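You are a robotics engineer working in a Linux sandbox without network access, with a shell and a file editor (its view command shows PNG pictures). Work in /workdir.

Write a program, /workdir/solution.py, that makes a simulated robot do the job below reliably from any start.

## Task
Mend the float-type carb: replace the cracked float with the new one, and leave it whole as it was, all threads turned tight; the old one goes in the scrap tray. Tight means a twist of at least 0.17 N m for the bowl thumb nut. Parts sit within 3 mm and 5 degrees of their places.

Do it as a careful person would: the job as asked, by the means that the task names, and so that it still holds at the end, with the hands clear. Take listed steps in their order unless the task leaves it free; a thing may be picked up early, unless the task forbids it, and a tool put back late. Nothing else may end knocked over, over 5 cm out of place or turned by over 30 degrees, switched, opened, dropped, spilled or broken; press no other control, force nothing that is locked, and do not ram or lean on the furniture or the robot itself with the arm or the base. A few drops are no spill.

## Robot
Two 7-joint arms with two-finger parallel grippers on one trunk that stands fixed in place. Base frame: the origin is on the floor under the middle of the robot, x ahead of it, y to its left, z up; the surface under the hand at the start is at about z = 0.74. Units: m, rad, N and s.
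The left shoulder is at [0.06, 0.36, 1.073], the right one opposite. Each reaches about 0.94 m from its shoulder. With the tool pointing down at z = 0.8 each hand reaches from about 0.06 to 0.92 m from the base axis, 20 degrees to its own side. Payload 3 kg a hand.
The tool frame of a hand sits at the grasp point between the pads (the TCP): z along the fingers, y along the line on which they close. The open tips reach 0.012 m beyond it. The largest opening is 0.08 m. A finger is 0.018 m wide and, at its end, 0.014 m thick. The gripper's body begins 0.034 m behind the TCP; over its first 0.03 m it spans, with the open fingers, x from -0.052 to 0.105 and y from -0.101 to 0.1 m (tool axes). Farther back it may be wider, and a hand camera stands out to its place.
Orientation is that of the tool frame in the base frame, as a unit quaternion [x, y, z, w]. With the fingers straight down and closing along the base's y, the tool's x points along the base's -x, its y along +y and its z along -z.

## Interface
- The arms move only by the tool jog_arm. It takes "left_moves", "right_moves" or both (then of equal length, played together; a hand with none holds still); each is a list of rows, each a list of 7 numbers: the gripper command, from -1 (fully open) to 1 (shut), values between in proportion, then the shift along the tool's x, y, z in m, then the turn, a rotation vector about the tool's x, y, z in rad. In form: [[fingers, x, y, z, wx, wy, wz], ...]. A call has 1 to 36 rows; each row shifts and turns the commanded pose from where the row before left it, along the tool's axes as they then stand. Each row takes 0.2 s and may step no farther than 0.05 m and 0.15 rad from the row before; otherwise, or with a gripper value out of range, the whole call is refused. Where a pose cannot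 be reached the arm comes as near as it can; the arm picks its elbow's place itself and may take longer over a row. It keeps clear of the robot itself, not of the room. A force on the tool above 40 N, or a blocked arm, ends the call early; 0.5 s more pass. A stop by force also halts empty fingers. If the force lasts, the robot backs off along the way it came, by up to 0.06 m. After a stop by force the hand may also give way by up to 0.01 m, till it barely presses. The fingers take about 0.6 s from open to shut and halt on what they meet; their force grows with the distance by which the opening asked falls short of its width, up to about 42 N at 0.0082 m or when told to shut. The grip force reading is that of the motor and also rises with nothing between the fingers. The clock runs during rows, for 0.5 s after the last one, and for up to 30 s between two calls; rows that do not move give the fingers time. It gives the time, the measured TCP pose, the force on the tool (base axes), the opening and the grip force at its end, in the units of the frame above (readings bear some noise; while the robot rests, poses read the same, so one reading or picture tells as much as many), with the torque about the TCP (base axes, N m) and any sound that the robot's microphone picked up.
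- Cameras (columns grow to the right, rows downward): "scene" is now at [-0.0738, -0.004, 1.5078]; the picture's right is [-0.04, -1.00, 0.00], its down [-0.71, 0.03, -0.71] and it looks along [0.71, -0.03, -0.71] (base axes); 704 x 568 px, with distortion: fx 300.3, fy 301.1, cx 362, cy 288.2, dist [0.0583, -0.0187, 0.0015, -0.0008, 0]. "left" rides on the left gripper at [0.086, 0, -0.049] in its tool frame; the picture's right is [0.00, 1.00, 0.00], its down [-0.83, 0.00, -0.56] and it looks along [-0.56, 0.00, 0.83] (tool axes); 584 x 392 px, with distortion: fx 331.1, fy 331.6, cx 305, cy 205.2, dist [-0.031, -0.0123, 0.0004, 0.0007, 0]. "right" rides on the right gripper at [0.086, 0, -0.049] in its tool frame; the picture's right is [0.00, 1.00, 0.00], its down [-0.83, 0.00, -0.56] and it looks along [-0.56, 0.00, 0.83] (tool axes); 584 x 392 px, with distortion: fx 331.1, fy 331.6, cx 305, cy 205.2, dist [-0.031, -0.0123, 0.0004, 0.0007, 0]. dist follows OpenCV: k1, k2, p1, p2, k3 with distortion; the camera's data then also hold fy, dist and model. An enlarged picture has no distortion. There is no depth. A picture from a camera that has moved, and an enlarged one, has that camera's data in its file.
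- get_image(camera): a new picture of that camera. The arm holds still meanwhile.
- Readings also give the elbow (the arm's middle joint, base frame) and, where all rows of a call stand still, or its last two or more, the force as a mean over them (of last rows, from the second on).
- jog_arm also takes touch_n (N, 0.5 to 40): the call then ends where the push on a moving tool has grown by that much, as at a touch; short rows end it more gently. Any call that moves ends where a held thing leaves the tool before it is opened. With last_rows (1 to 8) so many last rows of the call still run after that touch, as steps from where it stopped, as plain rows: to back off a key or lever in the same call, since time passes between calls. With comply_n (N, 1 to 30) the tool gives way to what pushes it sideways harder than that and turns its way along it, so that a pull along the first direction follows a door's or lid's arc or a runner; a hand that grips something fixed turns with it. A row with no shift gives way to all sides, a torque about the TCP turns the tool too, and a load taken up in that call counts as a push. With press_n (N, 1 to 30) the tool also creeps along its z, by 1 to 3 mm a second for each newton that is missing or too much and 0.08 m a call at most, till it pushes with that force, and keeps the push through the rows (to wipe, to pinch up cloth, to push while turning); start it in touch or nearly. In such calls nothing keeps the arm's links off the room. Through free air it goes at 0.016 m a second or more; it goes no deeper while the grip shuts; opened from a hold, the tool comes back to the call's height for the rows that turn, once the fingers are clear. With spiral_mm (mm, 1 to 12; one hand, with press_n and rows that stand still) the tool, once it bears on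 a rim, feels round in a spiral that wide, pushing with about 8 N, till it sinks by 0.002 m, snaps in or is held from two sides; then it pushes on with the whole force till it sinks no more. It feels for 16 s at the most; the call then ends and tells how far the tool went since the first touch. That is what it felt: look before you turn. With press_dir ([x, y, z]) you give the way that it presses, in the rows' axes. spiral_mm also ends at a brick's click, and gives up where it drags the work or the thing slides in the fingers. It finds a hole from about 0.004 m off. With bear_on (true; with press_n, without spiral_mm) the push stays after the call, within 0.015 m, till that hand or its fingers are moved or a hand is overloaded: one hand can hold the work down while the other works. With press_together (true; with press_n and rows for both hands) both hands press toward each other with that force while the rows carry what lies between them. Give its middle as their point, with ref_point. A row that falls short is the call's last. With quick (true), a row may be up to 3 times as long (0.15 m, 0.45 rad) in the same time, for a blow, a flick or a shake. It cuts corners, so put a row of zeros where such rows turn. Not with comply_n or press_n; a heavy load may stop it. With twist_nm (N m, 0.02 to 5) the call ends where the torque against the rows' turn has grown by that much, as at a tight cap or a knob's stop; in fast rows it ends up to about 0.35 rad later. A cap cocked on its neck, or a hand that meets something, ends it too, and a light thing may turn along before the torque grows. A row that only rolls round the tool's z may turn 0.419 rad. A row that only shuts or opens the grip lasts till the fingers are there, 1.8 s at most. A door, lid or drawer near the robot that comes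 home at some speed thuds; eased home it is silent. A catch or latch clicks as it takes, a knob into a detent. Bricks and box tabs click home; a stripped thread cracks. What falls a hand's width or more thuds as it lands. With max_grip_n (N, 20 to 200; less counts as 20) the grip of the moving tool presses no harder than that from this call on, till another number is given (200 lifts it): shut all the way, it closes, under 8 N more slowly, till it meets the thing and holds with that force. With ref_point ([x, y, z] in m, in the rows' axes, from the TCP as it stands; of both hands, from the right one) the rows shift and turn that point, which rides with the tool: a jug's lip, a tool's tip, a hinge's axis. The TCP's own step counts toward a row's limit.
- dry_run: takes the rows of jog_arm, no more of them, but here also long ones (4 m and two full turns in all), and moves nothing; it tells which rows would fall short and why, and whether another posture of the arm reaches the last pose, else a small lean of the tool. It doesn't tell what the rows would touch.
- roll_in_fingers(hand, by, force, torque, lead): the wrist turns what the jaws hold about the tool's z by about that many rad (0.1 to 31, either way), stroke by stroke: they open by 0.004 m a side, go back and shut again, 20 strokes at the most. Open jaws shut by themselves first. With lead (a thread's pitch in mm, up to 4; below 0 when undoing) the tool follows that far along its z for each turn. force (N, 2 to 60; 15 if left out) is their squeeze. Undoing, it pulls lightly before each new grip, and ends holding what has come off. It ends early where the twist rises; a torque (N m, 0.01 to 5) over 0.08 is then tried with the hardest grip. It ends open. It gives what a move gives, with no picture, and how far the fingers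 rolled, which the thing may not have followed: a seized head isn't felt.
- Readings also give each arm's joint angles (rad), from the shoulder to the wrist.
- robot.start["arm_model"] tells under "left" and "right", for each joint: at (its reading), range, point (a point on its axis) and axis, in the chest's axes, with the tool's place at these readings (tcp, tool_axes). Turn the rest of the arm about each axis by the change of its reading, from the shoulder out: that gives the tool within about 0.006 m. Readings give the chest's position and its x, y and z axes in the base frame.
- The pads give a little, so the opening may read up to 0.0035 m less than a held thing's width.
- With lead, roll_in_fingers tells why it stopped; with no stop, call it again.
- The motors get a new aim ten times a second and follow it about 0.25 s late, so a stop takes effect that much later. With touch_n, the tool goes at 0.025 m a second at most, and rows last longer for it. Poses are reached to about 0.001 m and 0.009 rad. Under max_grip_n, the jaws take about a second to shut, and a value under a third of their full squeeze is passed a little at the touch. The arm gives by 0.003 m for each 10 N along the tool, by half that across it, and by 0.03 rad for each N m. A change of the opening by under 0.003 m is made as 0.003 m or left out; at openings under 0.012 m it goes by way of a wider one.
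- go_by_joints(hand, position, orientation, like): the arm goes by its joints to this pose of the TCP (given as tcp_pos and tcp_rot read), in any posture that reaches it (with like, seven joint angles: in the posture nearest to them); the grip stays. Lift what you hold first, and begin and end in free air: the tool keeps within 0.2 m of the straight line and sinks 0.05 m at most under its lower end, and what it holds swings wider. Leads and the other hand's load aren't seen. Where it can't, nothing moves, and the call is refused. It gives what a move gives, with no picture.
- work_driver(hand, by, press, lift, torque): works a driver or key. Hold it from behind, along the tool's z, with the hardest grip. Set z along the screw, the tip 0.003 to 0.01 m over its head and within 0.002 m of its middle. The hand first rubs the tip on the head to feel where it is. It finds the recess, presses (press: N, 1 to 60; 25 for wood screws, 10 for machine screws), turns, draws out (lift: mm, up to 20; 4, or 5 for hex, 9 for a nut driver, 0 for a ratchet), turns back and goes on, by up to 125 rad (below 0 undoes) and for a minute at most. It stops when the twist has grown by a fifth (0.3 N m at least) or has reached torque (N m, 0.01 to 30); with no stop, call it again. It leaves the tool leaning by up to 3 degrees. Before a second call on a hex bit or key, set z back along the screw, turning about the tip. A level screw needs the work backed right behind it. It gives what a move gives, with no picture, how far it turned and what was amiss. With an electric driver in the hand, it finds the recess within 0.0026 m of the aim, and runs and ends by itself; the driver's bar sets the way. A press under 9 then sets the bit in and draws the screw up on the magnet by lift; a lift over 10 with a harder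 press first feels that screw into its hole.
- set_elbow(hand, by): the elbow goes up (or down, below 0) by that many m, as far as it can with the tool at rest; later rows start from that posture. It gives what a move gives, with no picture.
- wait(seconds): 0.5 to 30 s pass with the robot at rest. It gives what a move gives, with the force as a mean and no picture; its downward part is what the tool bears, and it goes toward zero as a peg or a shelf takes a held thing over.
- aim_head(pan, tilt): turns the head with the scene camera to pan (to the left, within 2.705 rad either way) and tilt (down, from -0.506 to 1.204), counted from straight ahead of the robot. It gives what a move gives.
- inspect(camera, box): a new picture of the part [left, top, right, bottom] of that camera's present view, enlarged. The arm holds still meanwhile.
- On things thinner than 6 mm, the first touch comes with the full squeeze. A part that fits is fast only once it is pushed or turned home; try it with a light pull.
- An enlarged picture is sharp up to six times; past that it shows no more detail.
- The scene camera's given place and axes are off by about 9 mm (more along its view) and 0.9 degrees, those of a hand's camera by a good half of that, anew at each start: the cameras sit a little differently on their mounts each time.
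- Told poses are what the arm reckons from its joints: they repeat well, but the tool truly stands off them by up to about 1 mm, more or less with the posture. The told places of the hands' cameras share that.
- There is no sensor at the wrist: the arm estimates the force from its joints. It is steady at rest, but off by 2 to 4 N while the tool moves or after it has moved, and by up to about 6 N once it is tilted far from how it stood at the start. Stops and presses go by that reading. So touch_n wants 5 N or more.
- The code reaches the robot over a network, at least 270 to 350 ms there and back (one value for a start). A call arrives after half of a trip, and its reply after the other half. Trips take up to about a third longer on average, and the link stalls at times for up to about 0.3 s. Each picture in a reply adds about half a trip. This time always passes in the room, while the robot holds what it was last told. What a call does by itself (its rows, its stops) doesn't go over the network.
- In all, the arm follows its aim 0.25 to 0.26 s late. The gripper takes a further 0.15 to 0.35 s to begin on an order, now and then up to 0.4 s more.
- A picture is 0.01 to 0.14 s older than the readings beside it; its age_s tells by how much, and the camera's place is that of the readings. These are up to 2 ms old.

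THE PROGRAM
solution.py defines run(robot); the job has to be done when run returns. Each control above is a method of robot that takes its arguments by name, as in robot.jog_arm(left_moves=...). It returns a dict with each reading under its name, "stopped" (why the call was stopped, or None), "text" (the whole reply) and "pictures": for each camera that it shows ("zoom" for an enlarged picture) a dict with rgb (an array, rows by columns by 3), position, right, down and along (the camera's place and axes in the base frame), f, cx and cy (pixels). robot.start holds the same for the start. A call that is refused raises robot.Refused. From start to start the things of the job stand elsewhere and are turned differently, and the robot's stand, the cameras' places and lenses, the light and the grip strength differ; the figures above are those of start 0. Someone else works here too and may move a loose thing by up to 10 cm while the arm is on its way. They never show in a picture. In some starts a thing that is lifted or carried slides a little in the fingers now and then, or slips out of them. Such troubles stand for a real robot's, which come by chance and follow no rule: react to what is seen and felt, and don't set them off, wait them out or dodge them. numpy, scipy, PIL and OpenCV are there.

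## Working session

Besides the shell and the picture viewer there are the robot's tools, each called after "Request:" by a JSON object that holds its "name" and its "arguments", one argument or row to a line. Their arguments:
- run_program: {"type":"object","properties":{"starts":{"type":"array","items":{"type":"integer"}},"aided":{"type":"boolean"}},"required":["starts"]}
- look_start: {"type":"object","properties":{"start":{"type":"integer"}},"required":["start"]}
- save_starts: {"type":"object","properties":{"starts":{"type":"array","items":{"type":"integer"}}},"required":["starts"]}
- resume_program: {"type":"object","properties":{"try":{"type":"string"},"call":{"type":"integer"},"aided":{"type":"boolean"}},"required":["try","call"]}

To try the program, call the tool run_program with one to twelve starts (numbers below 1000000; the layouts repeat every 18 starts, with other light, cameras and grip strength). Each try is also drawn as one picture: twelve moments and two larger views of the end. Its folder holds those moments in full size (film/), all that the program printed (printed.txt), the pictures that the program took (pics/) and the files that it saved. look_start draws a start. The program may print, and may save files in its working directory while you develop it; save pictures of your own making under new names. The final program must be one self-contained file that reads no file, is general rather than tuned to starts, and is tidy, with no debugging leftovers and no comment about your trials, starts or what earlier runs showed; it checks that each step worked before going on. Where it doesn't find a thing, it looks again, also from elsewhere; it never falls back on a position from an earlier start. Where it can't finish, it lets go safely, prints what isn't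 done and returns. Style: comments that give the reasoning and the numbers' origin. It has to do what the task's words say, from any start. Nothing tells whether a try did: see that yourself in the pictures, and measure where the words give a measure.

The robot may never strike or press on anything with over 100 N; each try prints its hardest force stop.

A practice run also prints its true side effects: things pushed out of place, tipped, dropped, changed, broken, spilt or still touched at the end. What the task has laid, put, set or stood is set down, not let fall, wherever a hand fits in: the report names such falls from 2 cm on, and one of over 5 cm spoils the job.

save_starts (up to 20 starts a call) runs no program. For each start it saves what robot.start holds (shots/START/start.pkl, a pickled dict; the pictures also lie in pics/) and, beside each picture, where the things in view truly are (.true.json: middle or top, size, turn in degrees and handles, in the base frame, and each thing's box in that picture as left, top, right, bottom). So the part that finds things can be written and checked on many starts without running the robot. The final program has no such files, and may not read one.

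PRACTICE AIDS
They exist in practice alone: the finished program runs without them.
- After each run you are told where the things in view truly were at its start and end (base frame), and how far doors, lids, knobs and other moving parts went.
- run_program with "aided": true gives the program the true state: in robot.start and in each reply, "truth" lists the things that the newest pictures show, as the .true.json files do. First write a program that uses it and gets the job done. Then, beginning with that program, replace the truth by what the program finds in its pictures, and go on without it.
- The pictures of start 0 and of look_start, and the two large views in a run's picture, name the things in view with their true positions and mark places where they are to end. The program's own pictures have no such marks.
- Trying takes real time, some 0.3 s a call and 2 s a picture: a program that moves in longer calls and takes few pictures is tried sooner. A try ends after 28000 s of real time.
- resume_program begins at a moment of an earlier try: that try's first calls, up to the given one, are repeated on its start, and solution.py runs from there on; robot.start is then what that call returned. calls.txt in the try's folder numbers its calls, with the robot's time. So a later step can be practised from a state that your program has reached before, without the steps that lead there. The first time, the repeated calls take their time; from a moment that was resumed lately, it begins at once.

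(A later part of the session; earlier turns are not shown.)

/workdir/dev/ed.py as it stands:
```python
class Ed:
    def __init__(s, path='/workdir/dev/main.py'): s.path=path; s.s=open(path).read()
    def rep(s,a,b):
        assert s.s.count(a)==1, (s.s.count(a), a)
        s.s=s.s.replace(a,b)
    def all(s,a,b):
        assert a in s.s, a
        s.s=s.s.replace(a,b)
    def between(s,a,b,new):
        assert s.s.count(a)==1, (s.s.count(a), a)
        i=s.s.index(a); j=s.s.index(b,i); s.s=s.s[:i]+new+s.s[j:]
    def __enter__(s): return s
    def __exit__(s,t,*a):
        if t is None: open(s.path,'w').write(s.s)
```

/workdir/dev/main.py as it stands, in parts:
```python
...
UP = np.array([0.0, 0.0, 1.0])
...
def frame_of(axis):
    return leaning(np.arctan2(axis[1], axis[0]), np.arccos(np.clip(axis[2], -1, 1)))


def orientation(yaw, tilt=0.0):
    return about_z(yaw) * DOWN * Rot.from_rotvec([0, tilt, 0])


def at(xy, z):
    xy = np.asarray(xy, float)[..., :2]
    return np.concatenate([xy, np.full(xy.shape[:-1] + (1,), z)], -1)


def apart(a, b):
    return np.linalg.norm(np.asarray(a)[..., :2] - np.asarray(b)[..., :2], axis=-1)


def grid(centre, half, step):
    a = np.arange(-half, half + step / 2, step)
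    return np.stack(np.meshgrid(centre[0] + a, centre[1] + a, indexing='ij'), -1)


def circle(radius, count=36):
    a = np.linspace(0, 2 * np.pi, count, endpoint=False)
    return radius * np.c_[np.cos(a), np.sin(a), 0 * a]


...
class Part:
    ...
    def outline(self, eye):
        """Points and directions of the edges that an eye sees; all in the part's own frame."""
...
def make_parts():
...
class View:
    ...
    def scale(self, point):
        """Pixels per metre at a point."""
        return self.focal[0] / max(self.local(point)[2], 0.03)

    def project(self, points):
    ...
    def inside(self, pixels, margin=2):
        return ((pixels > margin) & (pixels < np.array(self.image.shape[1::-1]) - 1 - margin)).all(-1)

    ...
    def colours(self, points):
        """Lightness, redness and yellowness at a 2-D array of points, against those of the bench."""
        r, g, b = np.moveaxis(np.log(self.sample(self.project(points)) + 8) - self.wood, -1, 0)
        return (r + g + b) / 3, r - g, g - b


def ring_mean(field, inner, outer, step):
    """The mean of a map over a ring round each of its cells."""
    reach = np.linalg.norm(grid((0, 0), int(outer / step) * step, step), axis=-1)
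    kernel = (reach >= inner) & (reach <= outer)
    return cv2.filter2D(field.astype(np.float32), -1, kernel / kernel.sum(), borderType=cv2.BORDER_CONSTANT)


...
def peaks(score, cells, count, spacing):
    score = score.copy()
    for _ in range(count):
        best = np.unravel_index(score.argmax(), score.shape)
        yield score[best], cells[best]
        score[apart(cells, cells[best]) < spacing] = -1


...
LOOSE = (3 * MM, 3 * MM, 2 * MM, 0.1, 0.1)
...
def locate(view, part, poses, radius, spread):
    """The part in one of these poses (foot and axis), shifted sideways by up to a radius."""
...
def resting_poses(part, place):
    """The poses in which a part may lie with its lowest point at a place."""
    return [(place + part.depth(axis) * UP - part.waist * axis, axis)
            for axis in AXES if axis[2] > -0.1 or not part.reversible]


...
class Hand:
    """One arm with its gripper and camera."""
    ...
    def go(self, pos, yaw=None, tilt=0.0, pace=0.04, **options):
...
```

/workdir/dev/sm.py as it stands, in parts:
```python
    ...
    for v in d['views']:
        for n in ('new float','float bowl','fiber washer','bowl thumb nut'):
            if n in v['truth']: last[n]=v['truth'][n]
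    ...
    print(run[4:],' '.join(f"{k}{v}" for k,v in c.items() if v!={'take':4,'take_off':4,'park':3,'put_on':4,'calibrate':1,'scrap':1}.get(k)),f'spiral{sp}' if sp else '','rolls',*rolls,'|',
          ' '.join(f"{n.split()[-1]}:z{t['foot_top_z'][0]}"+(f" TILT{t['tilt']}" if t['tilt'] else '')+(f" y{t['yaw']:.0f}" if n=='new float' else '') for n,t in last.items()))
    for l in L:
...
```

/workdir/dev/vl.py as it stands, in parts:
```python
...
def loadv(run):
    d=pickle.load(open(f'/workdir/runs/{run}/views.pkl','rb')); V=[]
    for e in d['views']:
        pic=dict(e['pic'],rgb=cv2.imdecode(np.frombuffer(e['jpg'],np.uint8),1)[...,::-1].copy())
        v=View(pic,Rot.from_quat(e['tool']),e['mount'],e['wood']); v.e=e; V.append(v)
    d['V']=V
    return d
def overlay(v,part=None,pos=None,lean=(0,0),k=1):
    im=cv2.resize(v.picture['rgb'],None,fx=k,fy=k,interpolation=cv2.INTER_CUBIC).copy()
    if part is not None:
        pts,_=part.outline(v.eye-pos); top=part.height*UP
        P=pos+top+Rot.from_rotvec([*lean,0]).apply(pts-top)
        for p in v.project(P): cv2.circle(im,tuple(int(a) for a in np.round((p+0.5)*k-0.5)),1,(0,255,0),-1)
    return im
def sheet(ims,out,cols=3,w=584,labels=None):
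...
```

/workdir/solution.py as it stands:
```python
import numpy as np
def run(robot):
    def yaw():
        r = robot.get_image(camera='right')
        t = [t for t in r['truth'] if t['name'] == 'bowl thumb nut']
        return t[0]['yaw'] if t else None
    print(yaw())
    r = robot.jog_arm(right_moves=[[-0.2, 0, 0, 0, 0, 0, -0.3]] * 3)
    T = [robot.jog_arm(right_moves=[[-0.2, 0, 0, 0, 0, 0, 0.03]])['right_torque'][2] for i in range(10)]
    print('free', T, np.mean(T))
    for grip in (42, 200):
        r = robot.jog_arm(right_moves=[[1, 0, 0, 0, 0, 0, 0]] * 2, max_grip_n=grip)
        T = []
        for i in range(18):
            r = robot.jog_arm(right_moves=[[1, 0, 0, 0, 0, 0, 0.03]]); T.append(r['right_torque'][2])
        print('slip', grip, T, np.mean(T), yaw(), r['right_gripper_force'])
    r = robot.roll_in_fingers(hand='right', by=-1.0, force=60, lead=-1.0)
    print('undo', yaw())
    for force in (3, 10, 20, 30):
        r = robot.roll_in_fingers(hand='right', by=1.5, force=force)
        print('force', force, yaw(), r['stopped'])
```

```bash
cd /workdir/dev; python - <<'E'
from ed import Ed
with Ed('/workdir/dev/vl.py') as e:
    e.between("def overlay(","def sheet(",'''def overlay(v,part=None,pos=None,axis=UP,k=1):
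    im=cv2.resize(v.picture['rgb'],None,fx=k,fy=k,interpolation=cv2.INTER_CUBIC).copy()
    if part is not None:
        f=frame_of(axis); pts,_=part.outline(f.inv().apply(v.eye-pos))
        for p in v.project(pos+f.apply(pts)): cv2.circle(im,tuple(int(a) for a in np.round((p+0.5)*k-0.5)),1,(0,255,0),-1)
    return im
def crop(v,im,p,half,k=1):
    c=(v.project(p)+0.5)*k; r=half*v.scale(p)*k
    M=np.array([[r/120,0,c[0]-r],[0,r/120,c[1]-r]])
    return cv2.warpAffine(im,M,(240,240),flags=cv2.WARP_INVERSE_MAP|cv2.INTER_AREA)
''')
E
cat > t25.py <<'E'
import time
from vl import *
nut=make_parts()[0]
ims=[];lab=[]
for run,ids in (('022_start15',(17,18,19)),('022_start21',(78,79,80,85,89,93))):
    d=loadv(run)
    for i in ids:
        v=d['V'][i]; t=v.e['truth'].get('bowl thumb nut')
        if not t: continue
        place=at(np.array(t['centre'])+[0.004,-0.003,0],d['table']); t0=time.time()
        poses=resting_poses(nut,place)
        s=locate(v,nut,poses,0.012,LOOSE)
        u=locate(v,nut,poses[:1],0.012,LOOSE)
        print(run,i,'px/mm',round(v.scale(place)/1e3,1),t['centre'],t['tilt'],s and (s.pos+0.007*s.axis,s.axis,round(s.edges,2),round(s.colour,2)),'upright',u and round(u.edges,2),round(time.time()-t0,1))
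        k=max(1,int(5000/v.scale(place)))
        ims.append(crop(v,overlay(v,nut if s else None,s and s.pos,s.axis if s else UP,k),place,0.028,k)); lab.append(i)
sheet(ims,'/workdir/pics/s.png',5,240,lab)
E
python t25.py
```

```text
022_start15 17 px/mm 1.6 [0.597, -0.021, 0.752] 90 (array([ 0.5968, -0.022 ,  0.7523]), array([-0.0777, -0.9966,  0.0274]), np.float64(0.64), np.float64(1.0)) upright None 0.5
022_start15 18 px/mm 0.9 [0.597, -0.021, 0.752] 90 (array([ 0.5966, -0.0216,  0.7528]), array([-0.0866, -0.9961, -0.0164]), np.float64(0.68), np.float64(1.0)) upright None 0.5
022_start15 19 px/mm 1.1 [0.597, -0.021, 0.752] 90 (array([ 0.5974, -0.0219,  0.7522]), array([-0.0798, -0.9967,  0.0124]), np.float64(0.71), np.float64(1.0)) upright None 0.5
022_start21 78 px/mm 1.5 [0.618, -0.071, 0.747] 180 (array([ 0.6189, -0.0712,  0.7483]), array([ 0.017 , -0.0116, -0.9998]), np.float64(0.69), np.float64(1.0)) upright 0.52 0.5
022_start21 79 px/mm 0.9 [0.618, -0.071, 0.747] 180 (array([ 0.6157, -0.0703,  0.7508]), array([-0.6123,  0.022 ,  0.7903]), np.float64(0.73), np.float64(1.0)) upright 0.55 0.5
022_start21 80 px/mm 1.2 [0.618, -0.071, 0.747] 180 (array([ 0.6192, -0.0712,  0.7479]), array([-0.0164,  0.028 , -0.9995]), np.float64(0.72), np.float64(1.0)) upright 0.5 0.5
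022_start21 85 px/mm 3.6 [0.618, -0.071, 0.747] 180 (array([ 0.6181, -0.0697,  0.7483]), array([-0.0194,  0.002 , -0.9998]), np.float64(0.62), np.float64(1.0)) upright 0.53 0.5
022_start21 89 px/mm 3.5 [0.618, -0.071, 0.747] 180 (array([ 0.6196, -0.0709,  0.7484]), array([ 0.0238,  0.0081, -0.9997]), np.float64(0.63), np.float64(1.0)) upright 0.55 0.5
022_start21 93 px/mm 3.7 [0.618, -0.071, 0.747] 180 (array([ 0.6199, -0.0711,  0.748 ]), array([ 0.022 ,  0.0147, -0.9997]), np.float64(0.65), np.float64(1.0)) upright 0.59 0.5
```

View /workdir/pics/s.png

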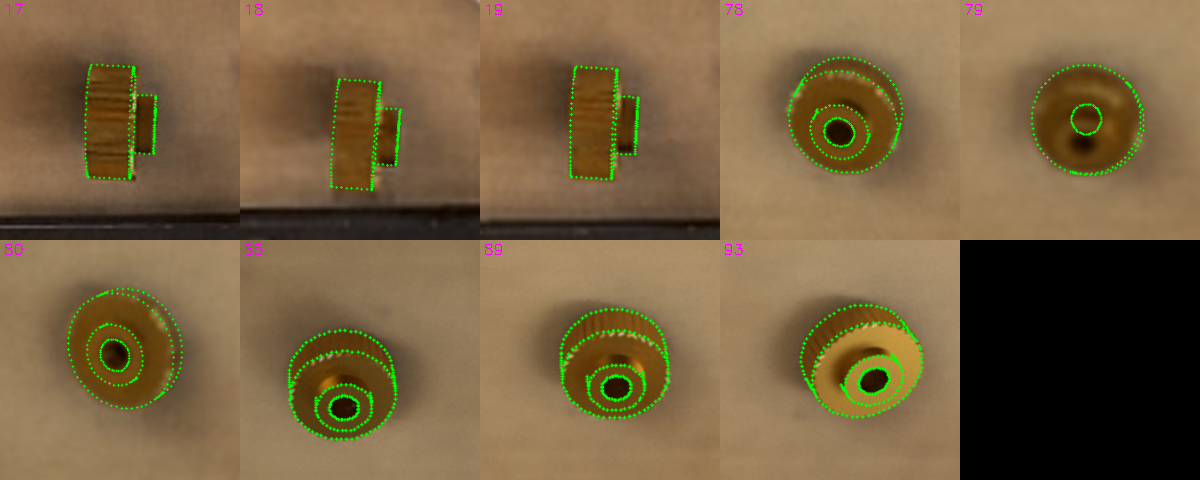

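```bash
cd /workdir/dev; cat > t26.py <<'E'
# all-axes search on upright parts
import sys,glob,time
from vl import *
parts={p.name:p for p in make_parts()}
rows=[]; rng=np.random.default_rng(0)
for r in sorted(glob.glob('/workdir/runs/022*/views.pkl')):
    run=r.split('/')[-2]; d=loadv(run)
    for i,v in enumerate(d['V']):
        for u in v.e['uses']:
            if u[0]!='locate' or u[2] is None: continue
            name,around,radius=u[1][:3]; part=parts[name]; o=u[2]
            if radius>0.03 or v.eye[2]<0.93: continue
            t0=time.time()
            s=locate(v,part,resting_poses(part,o['pos']+[*rng.uniform(-.006,.006,2),0]),0.012,LOOSE)
            if s is None: print(run,i,name,'none',round(o['edges'],2)); continue
            ang=np.degrees(np.arccos(abs(s.axis[2]) if part.reversible else s.axis[2]))
            ray=v.eye-o['pos']; va=np.degrees(np.arctan2(np.hypot(*ray[:2]),ray[2]))
            rows.append((name,ang,s.edges,va,time.time()-t0))
            if ang>8: print(run,i,name,'ang',round(ang),round(s.edges,2),round(o['edges'],2),'view',round(va))
for n in sorted({r[0] for r in rows}):
    a=np.array([r[1:] for r in rows if r[0]==n]); print(n,len(a),'ang',np.median(a[:,0]).round(1),a[:,0].max().round(1),'emin',a[:,1].min().round(2),'view',a[:,2].min().round(),a[:,2].max().round(),'t',a[:,3].mean().round(2))
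E
python t26.py
```

```text
022_start22 31 new float ang 9 0.87 0.75 view 4
cracked float 3 ang 0.5 0.7 emin 0.73 view 22.0 22.0 t 0.41
fibre washer 18 ang 1.4 2.3 emin 0.85 view 17.0 31.0 t 0.33
float bowl 12 ang 0.6 0.9 emin 0.66 view 4.0 24.0 t 0.72
new float 50 ang 0.3 9.2 emin 0.83 view 4.0 43.0 t 0.39
thumb nut 14 ang 0.6 1.4 emin 0.61 view 22.0 35.0 t 0.53
```

```bash
cd /workdir/dev; python - <<'E'
from ed import Ed
with Ed() as e:
    e.rep('''def locate(view, part, poses''','''def patches(view, part, around, radius, allowed):
    """Places with a patch of the part's colour and size, the likeliest first."""
    step = part.radius / 8
    cells = grid(around, radius, step)
    points = at(cells, around[2] + part.waist)
    colour = part.colour(*view.colours(points)) * view.inside(view.project(points))
    score = (ring_mean(colour, 0, 0.8 * part.radius, step) * allowed(cells)
             * (1 - ring_mean(colour, 1.4 * part.radius, 1.9 * part.radius, step)) ** 2)
    return [at(xy, around[2]) for value, xy in peaks(score, cells, 3, 2 * part.radius) if value > 0.2]


def locate(view, part, poses''')
E
cat > t27.py <<'E'
import sys,glob,time
from vl import *
import main
parts=make_parts(); N={'thumb nut':'bowl thumb nut','fibre washer':'fiber washer'}
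rows=[]
for r in sorted(glob.glob('/workdir/runs/022*/views.pkl')):
    run=r.split('/')[-2]; d=loadv(run); carb,table=d['carb'],d['table']
    for i,v in enumerate(d['V']):
        if 'dist' not in v.picture or i<10 or v.wood is None or not any(u[0]=='spot' for u in v.e['uses']): continue
        for part in parts:
            t=v.e['truth'].get(N.get(part.name,part.name))
            if not t or t['foot_top_z'][0]>0.76 or not v.inside(v.project(np.array(t['centre'])),15): continue
            def unhidden(cells):
                share = (0.085 - part.height) / (v.eye[2] - table - part.height)
                return (apart(cells + share * (v.eye[:2] - cells), carb) > 0.02) & (apart(cells, carb) > 0.02)
            middle = v.eye + v.axes[:, 2] * (table - v.eye[2]) / v.axes[2, 2]
            t0=time.time(); P=patches(v,part,at(middle,table),0.27,unhidden)
            dd=[apart(p,t['centre']) for p in P]; k=next((j for j,x in enumerate(dd) if x<0.012),-1)
            rows.append((part.name,k,len(P),dd[k] if k>=0 else 0,time.time()-t0))
            if k<0: print(run,i,part.name,'missed',t['centre'],np.round(dd,3),round(apart(middle,t['centre']),2))
for n in sorted({r[0] for r in rows}):
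    a=np.array([r[1:] for r in rows if r[0]==n]); print(n,len(a),'ranks',np.bincount(a[:,0].astype(int)+1),'ncand',a[:,1].mean().round(1),'err',a[:,2].mean().round(4),a[:,2].max().round(4),'t',a[:,3].mean().round(2))
E
python t27.py | tail -50
```

```text
022_start10 18 new float missed [0.549, 0.151, 0.749] [0.195 0.29  0.149] 0.14
022_start11 42 float bowl missed [0.541, 0.019, 0.759] [0.013 0.168 0.225] 0.13
022_start11 47 cracked float missed [0.74, -0.101, 0.753] [0.148 0.272 0.211] 0.19
022_start11 51 cracked float missed [0.74, -0.101, 0.753] [0.014 0.277 0.204] 0.27
022_start14 68 cracked float missed [0.618, -0.272, 0.753] [0.013 0.324 0.193] 0.2
022_start16 43 cracked float missed [0.743, -0.137, 0.753] [0.014 0.264 0.07 ] 0.28
022_start16 47 cracked float missed [0.743, -0.137, 0.753] [0.267 0.236 0.417] 0.21
022_start16 69 cracked float missed [0.743, -0.137, 0.753] [0.266 0.022 0.425] 0.25
022_start2 38 cracked float missed [0.716, -0.18, 0.753] [0.014 0.422 0.265] 0.24
022_start21 50 float bowl missed [0.68, 0.089, 0.759] [0.016 0.129 0.28 ] 0.17
022_start21 55 float bowl missed [0.68, 0.089, 0.759] [0.012 0.13  0.284] 0.17
022_start21 71 cracked float missed [0.777, -0.172, 0.753] [0.256 0.022 0.415] 0.24
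022_start21 75 cracked float missed [0.777, -0.172, 0.753] [0.017 0.265 0.41 ] 0.18
022_start21 79 cracked float missed [0.777, -0.172, 0.753] [0.012 0.257 0.408] 0.21
022_start21 86 cracked float missed [0.777, -0.172, 0.753] [0.254 0.417 0.166] 0.36
022_start22 18 new float missed [0.748, 0.095, 0.749] [0.101 0.155 0.34 ] 0.2
022_start22 20 new float missed [0.748, 0.095, 0.749] [0.304 0.245 0.088] 0.17
022_start22 22 new float missed [0.748, 0.095, 0.749] [0.24  0.014 0.268] 0.2
022_start22 34 float bowl missed [0.501, 0.105, 0.759] [0.012 0.15  0.179] 0.14
022_start22 39 cracked float missed [0.658, -0.133, 0.753] [0.014 0.3   0.405] 0.26
022_start22 45 cracked float missed [0.658, -0.133, 0.753] [0.013 0.298 0.403] 0.2
022_start24 33 cracked float missed [0.73, -0.091, 0.753] [0.016 0.244 0.067] 0.24
022_start24 37 cracked float missed [0.73, -0.091, 0.753] [0.014 0.073 0.073] 0.22
022_start24 41 cracked float missed [0.73, -0.091, 0.753] [0.015 0.376 0.072] 0.17
cracked float 73 ranks [16 42 12  3] ncand 3.0 err 0.006 0.0116 t 0.02
fibre washer 71 ranks [ 0 71] ncand 2.9 err 0.0018 0.0051 t 0.07
float bowl 41 ranks [ 4 37] ncand 2.8 err 0.0073 0.012 t 0.01
new float 76 ranks [ 4 65  5  2] ncand 3.0 err 0.0029 0.007 t 0.02
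thumb nut 111 ranks [  0 111] ncand 3.0 err 0.0023 0.0074 t 0.05
```

```bash
cd /workdir; cat dev/main.py > solution.py; cat >> solution.py <<'E'


def run(robot):
    hand = Hand(robot, 'right')
    hand.go(np.array([0.55, 0, 0.9]), 0.0)
    def dry(pos, yaw, tilt, n=8):
        share = np.linspace(0, 1, n + 1)
        rots = [orientation(hand.yaw + s * (yaw - hand.yaw), s * tilt) for s in share]
        rows = [[-1, *a.inv().apply((pos - hand.pos) / n), *(a.inv() * b).as_rotvec()] for a, b in zip(rots, rots[1:])]
        return robot.dry_run(right_moves=[[float(x) for x in r] for r in rows])
    r = dry(np.array([0.55, 0, 0.756]), 0, -0.5); print({k: v for k, v in r.items() if k != 'pictures'})
    r = dry(np.array([0.75, 0, 0.756]), 0, 0.87); print({k: v for k, v in r.items() if k != 'pictures'})
    r = dry(np.array([0.55, 0, 0.756]), 3.14, -0.5); print(r['text'])
    r = dry(np.array([0.55, 0, 0.756]), 0, 0.87); print(r['text'])
E
```

```text
(no output)
```

Request:
{"name": "run_program", "arguments": {
  "starts": [0],
  "aided": true
}}

```text
start 0: the program ran to its end; ended at 4 s after 5 calls; force stops 0; side effects: none; picture: runs/024_start0/film.png
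truly, at the start (base frame, m): new float middle [0.747, 0.033, 0.749], turned 102.0 degrees; float bowl middle [0.67, 0.05, 0.817], turned -90.0 degrees; fiber washer middle [0.67, 0.05, 0.838], turned -90.0 degrees; bowl thumb nut middle [0.67, 0.05, 0.847], turned -90.0 degrees; scrap tray top [0.594, -0.153, 0.744], turned -114.0 degrees; scrap tray middle [0.594, -0.153, 0.754], turned -114.0 degrees; push rod middle [0.773, 0.321, 0.801], turned -90.0 degrees; head nut middle [0.59, 0.38, 0.748], turned -90.0 degrees; push rod middle [0.774, 0.371, 0.801], turned -90.0 degrees; rocker arm middle [0.685, 0.345, 0.746], turned -90.0 degrees; head nut middle [0.59, 0.43, 0.748], turned -90.0 degrees; rocker arm middle [0.685, 0.4, 0.746], turned -90.0 degrees; rocker nut middle [0.65, 0.465, 0.749], turned -90.0 degrees; head nut middle [0.59, 0.48, 0.748], turned -90.0 degrees; push rod stand middle [0.775, 0.345, 0.758], turned -90.0 degrees; blue valve spring middle [0.71, 0.465, 0.752], turned -90.0 degrees
truly, at the end (base frame, m): new float middle [0.747, 0.033, 0.749], turned 102.0 degrees; float bowl middle [0.67, 0.05, 0.817], turned -90.0 degrees; fiber washer middle [0.67, 0.05, 0.838], turned -90.0 degrees; bowl thumb nut middle [0.67, 0.05, 0.847], turned -90.0 degrees; scrap tray top [0.594, -0.153, 0.744], turned -114.0 degrees; scrap tray middle [0.594, -0.153, 0.754], turned -114.0 degrees; push rod middle [0.773, 0.321, 0.801], turned -90.0 degrees; head nut middle [0.59, 0.38, 0.748], turned -90.0 degrees; push rod middle [0.774, 0.371, 0.801], turned -90.0 degrees; washer peg middle [0.756, 0.215, 0.754], turned -69.0 degrees; rocker arm middle [0.685, 0.345, 0.746], turned -90.0 degrees; head nut middle [0.59, 0.43, 0.748], turned -90.0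 degrees; rocker arm middle [0.685, 0.4, 0.746], turned -90.0 degrees; rocker nut middle [0.65, 0.465, 0.749], turned -90.0 degrees; head nut middle [0.59, 0.48, 0.748], turned -90.0 degrees; push rod stand middle [0.775, 0.345, 0.758], turned -90.0 degrees
 by 0.008 m and 0.035 rad; no clear posture reaches the last pose from here)', 'right hand would fall short': 'row 5, 6, 7, 8 (row 5: the arm is stretched; short by 0.008 m and 0.035 rad; no clear posture reaches the last pose from here)', 'truth': [{'name': 'new float', 'centre': [0.747, 0.033, 0.749], 'size': [0.04, 0.039, 0.019], 'yaw': 102.0, 'tilt': 0, 'foot_top_z': [0.74, 0.759]}, {'name': 'float bowl', 'centre': [0.67, 0.05, 0.817], 'size': [0.054, 0.053, 0.038], 'yaw': -90.0, 'tilt': 0, 'foot_top_z': [0.798, 0.836]}, {'name': 'fiber washer', 'centre': [0.67, 0.05, 0.838], 'size': [0.02, 0.02, 0.004], 'yaw': -90.0, 'tilt': 0, 'foot_top_z': [0.836, 0.84]}, {'name': 'bowl thumb nut', 'centre': [0.67, 0.05, 0.847], 'size': [0.024, 0.024, 0.014], 'yaw': -90.0, 'tilt': 0, 'foot_top_z': [0.84, 0.854]}, {'name': 'scrap tray', 'top': [0.594, -0.153, 0.744], 'size': [0.092, 0.092], 'yaw': -114.0}, {'name': 'scrap tray', 'centre': [0.594, -0.153, 0.754], 'size': [0.1, 0.1, 0.028], 'yaw': -114.0, 'tilt': 0, 'foot_top_z': [0.74, 0.768]}, {'name': 'push rod', 'centre': [0.773, 0.321, 0.801], 'size': [0.006, 0.006, 0.111], 'yaw': -90.0, 'tilt': 2, 'foot_top_z': [0.746, 0.857]}, {'name': 'head nut', 'centre': [0.59, 0.38, 0.748], 'size': [0.017, 0.017, 0.016], 'yaw': -90.0, 'tilt': 0, 'foot_top_z': [0.74, 0.756]}, {'name': 'push rod', 'centre': [0.774, 0.371, 0.801], 'size': [0.006, 0.006, 0.111], 'yaw': -90.0, 'tilt': 2, 'foot_top_z': [0.746, 0.857]}, {'name': 'washer peg', 'centre': [0.756, 0.215, 0.754], 'size': [0.044, 0.044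, 0.029], 'yaw': -69.0, 'tilt': 0, 'foot_top_z': [0.74, 0.769]}, {'name': 'rocker arm', 'centre': [0.685, 0.345, 0.746], 'size': [0.017, 0.064, 0.012], 'yaw': -90.0, 'tilt': 0, 'foot_top_z': [0.74, 0.752]}, {'name': 'head nut', 'centre': [0.59, 0.43, 0.748], 'size': [0.017, 0.017, 0.016], 'yaw': -90.0, 'tilt': 0, 'foot_top_z': [0.74, 0.756]}, {'name': 'rocker arm', 'centre': [0.685, 0.4, 0.746], 'size': [0.017, 0.064, 0.012], 'yaw': -90.0, 'tilt': 0, 'foot_top_z': [0.74, 0.752]}, {'name': 'rocker nut', 'centre': [0.65, 0.465, 0.749], 'size': [0.013, 0.015, 0.019], 'yaw': -90.0, 'tilt': 0, 'foot_top_z': [0.74, 0.759]}, {'name': 'head nut', 'centre': [0.59, 0.48, 0.748], 'size': [0.017, 0.017, 0.016], 'yaw': -90.0, 'tilt': 0, 'foot_top_z': [0.74, 0.756]}, {'name': 'push rod stand', 'centre': [0.775, 0.345, 0.758], 'size': [0.08, 0.036, 0.036], 'yaw': -90.0, 'tilt': 0, 'foot_top_z': [0.74, 0.776]}]}
every row is in reach
every row is in reach
```

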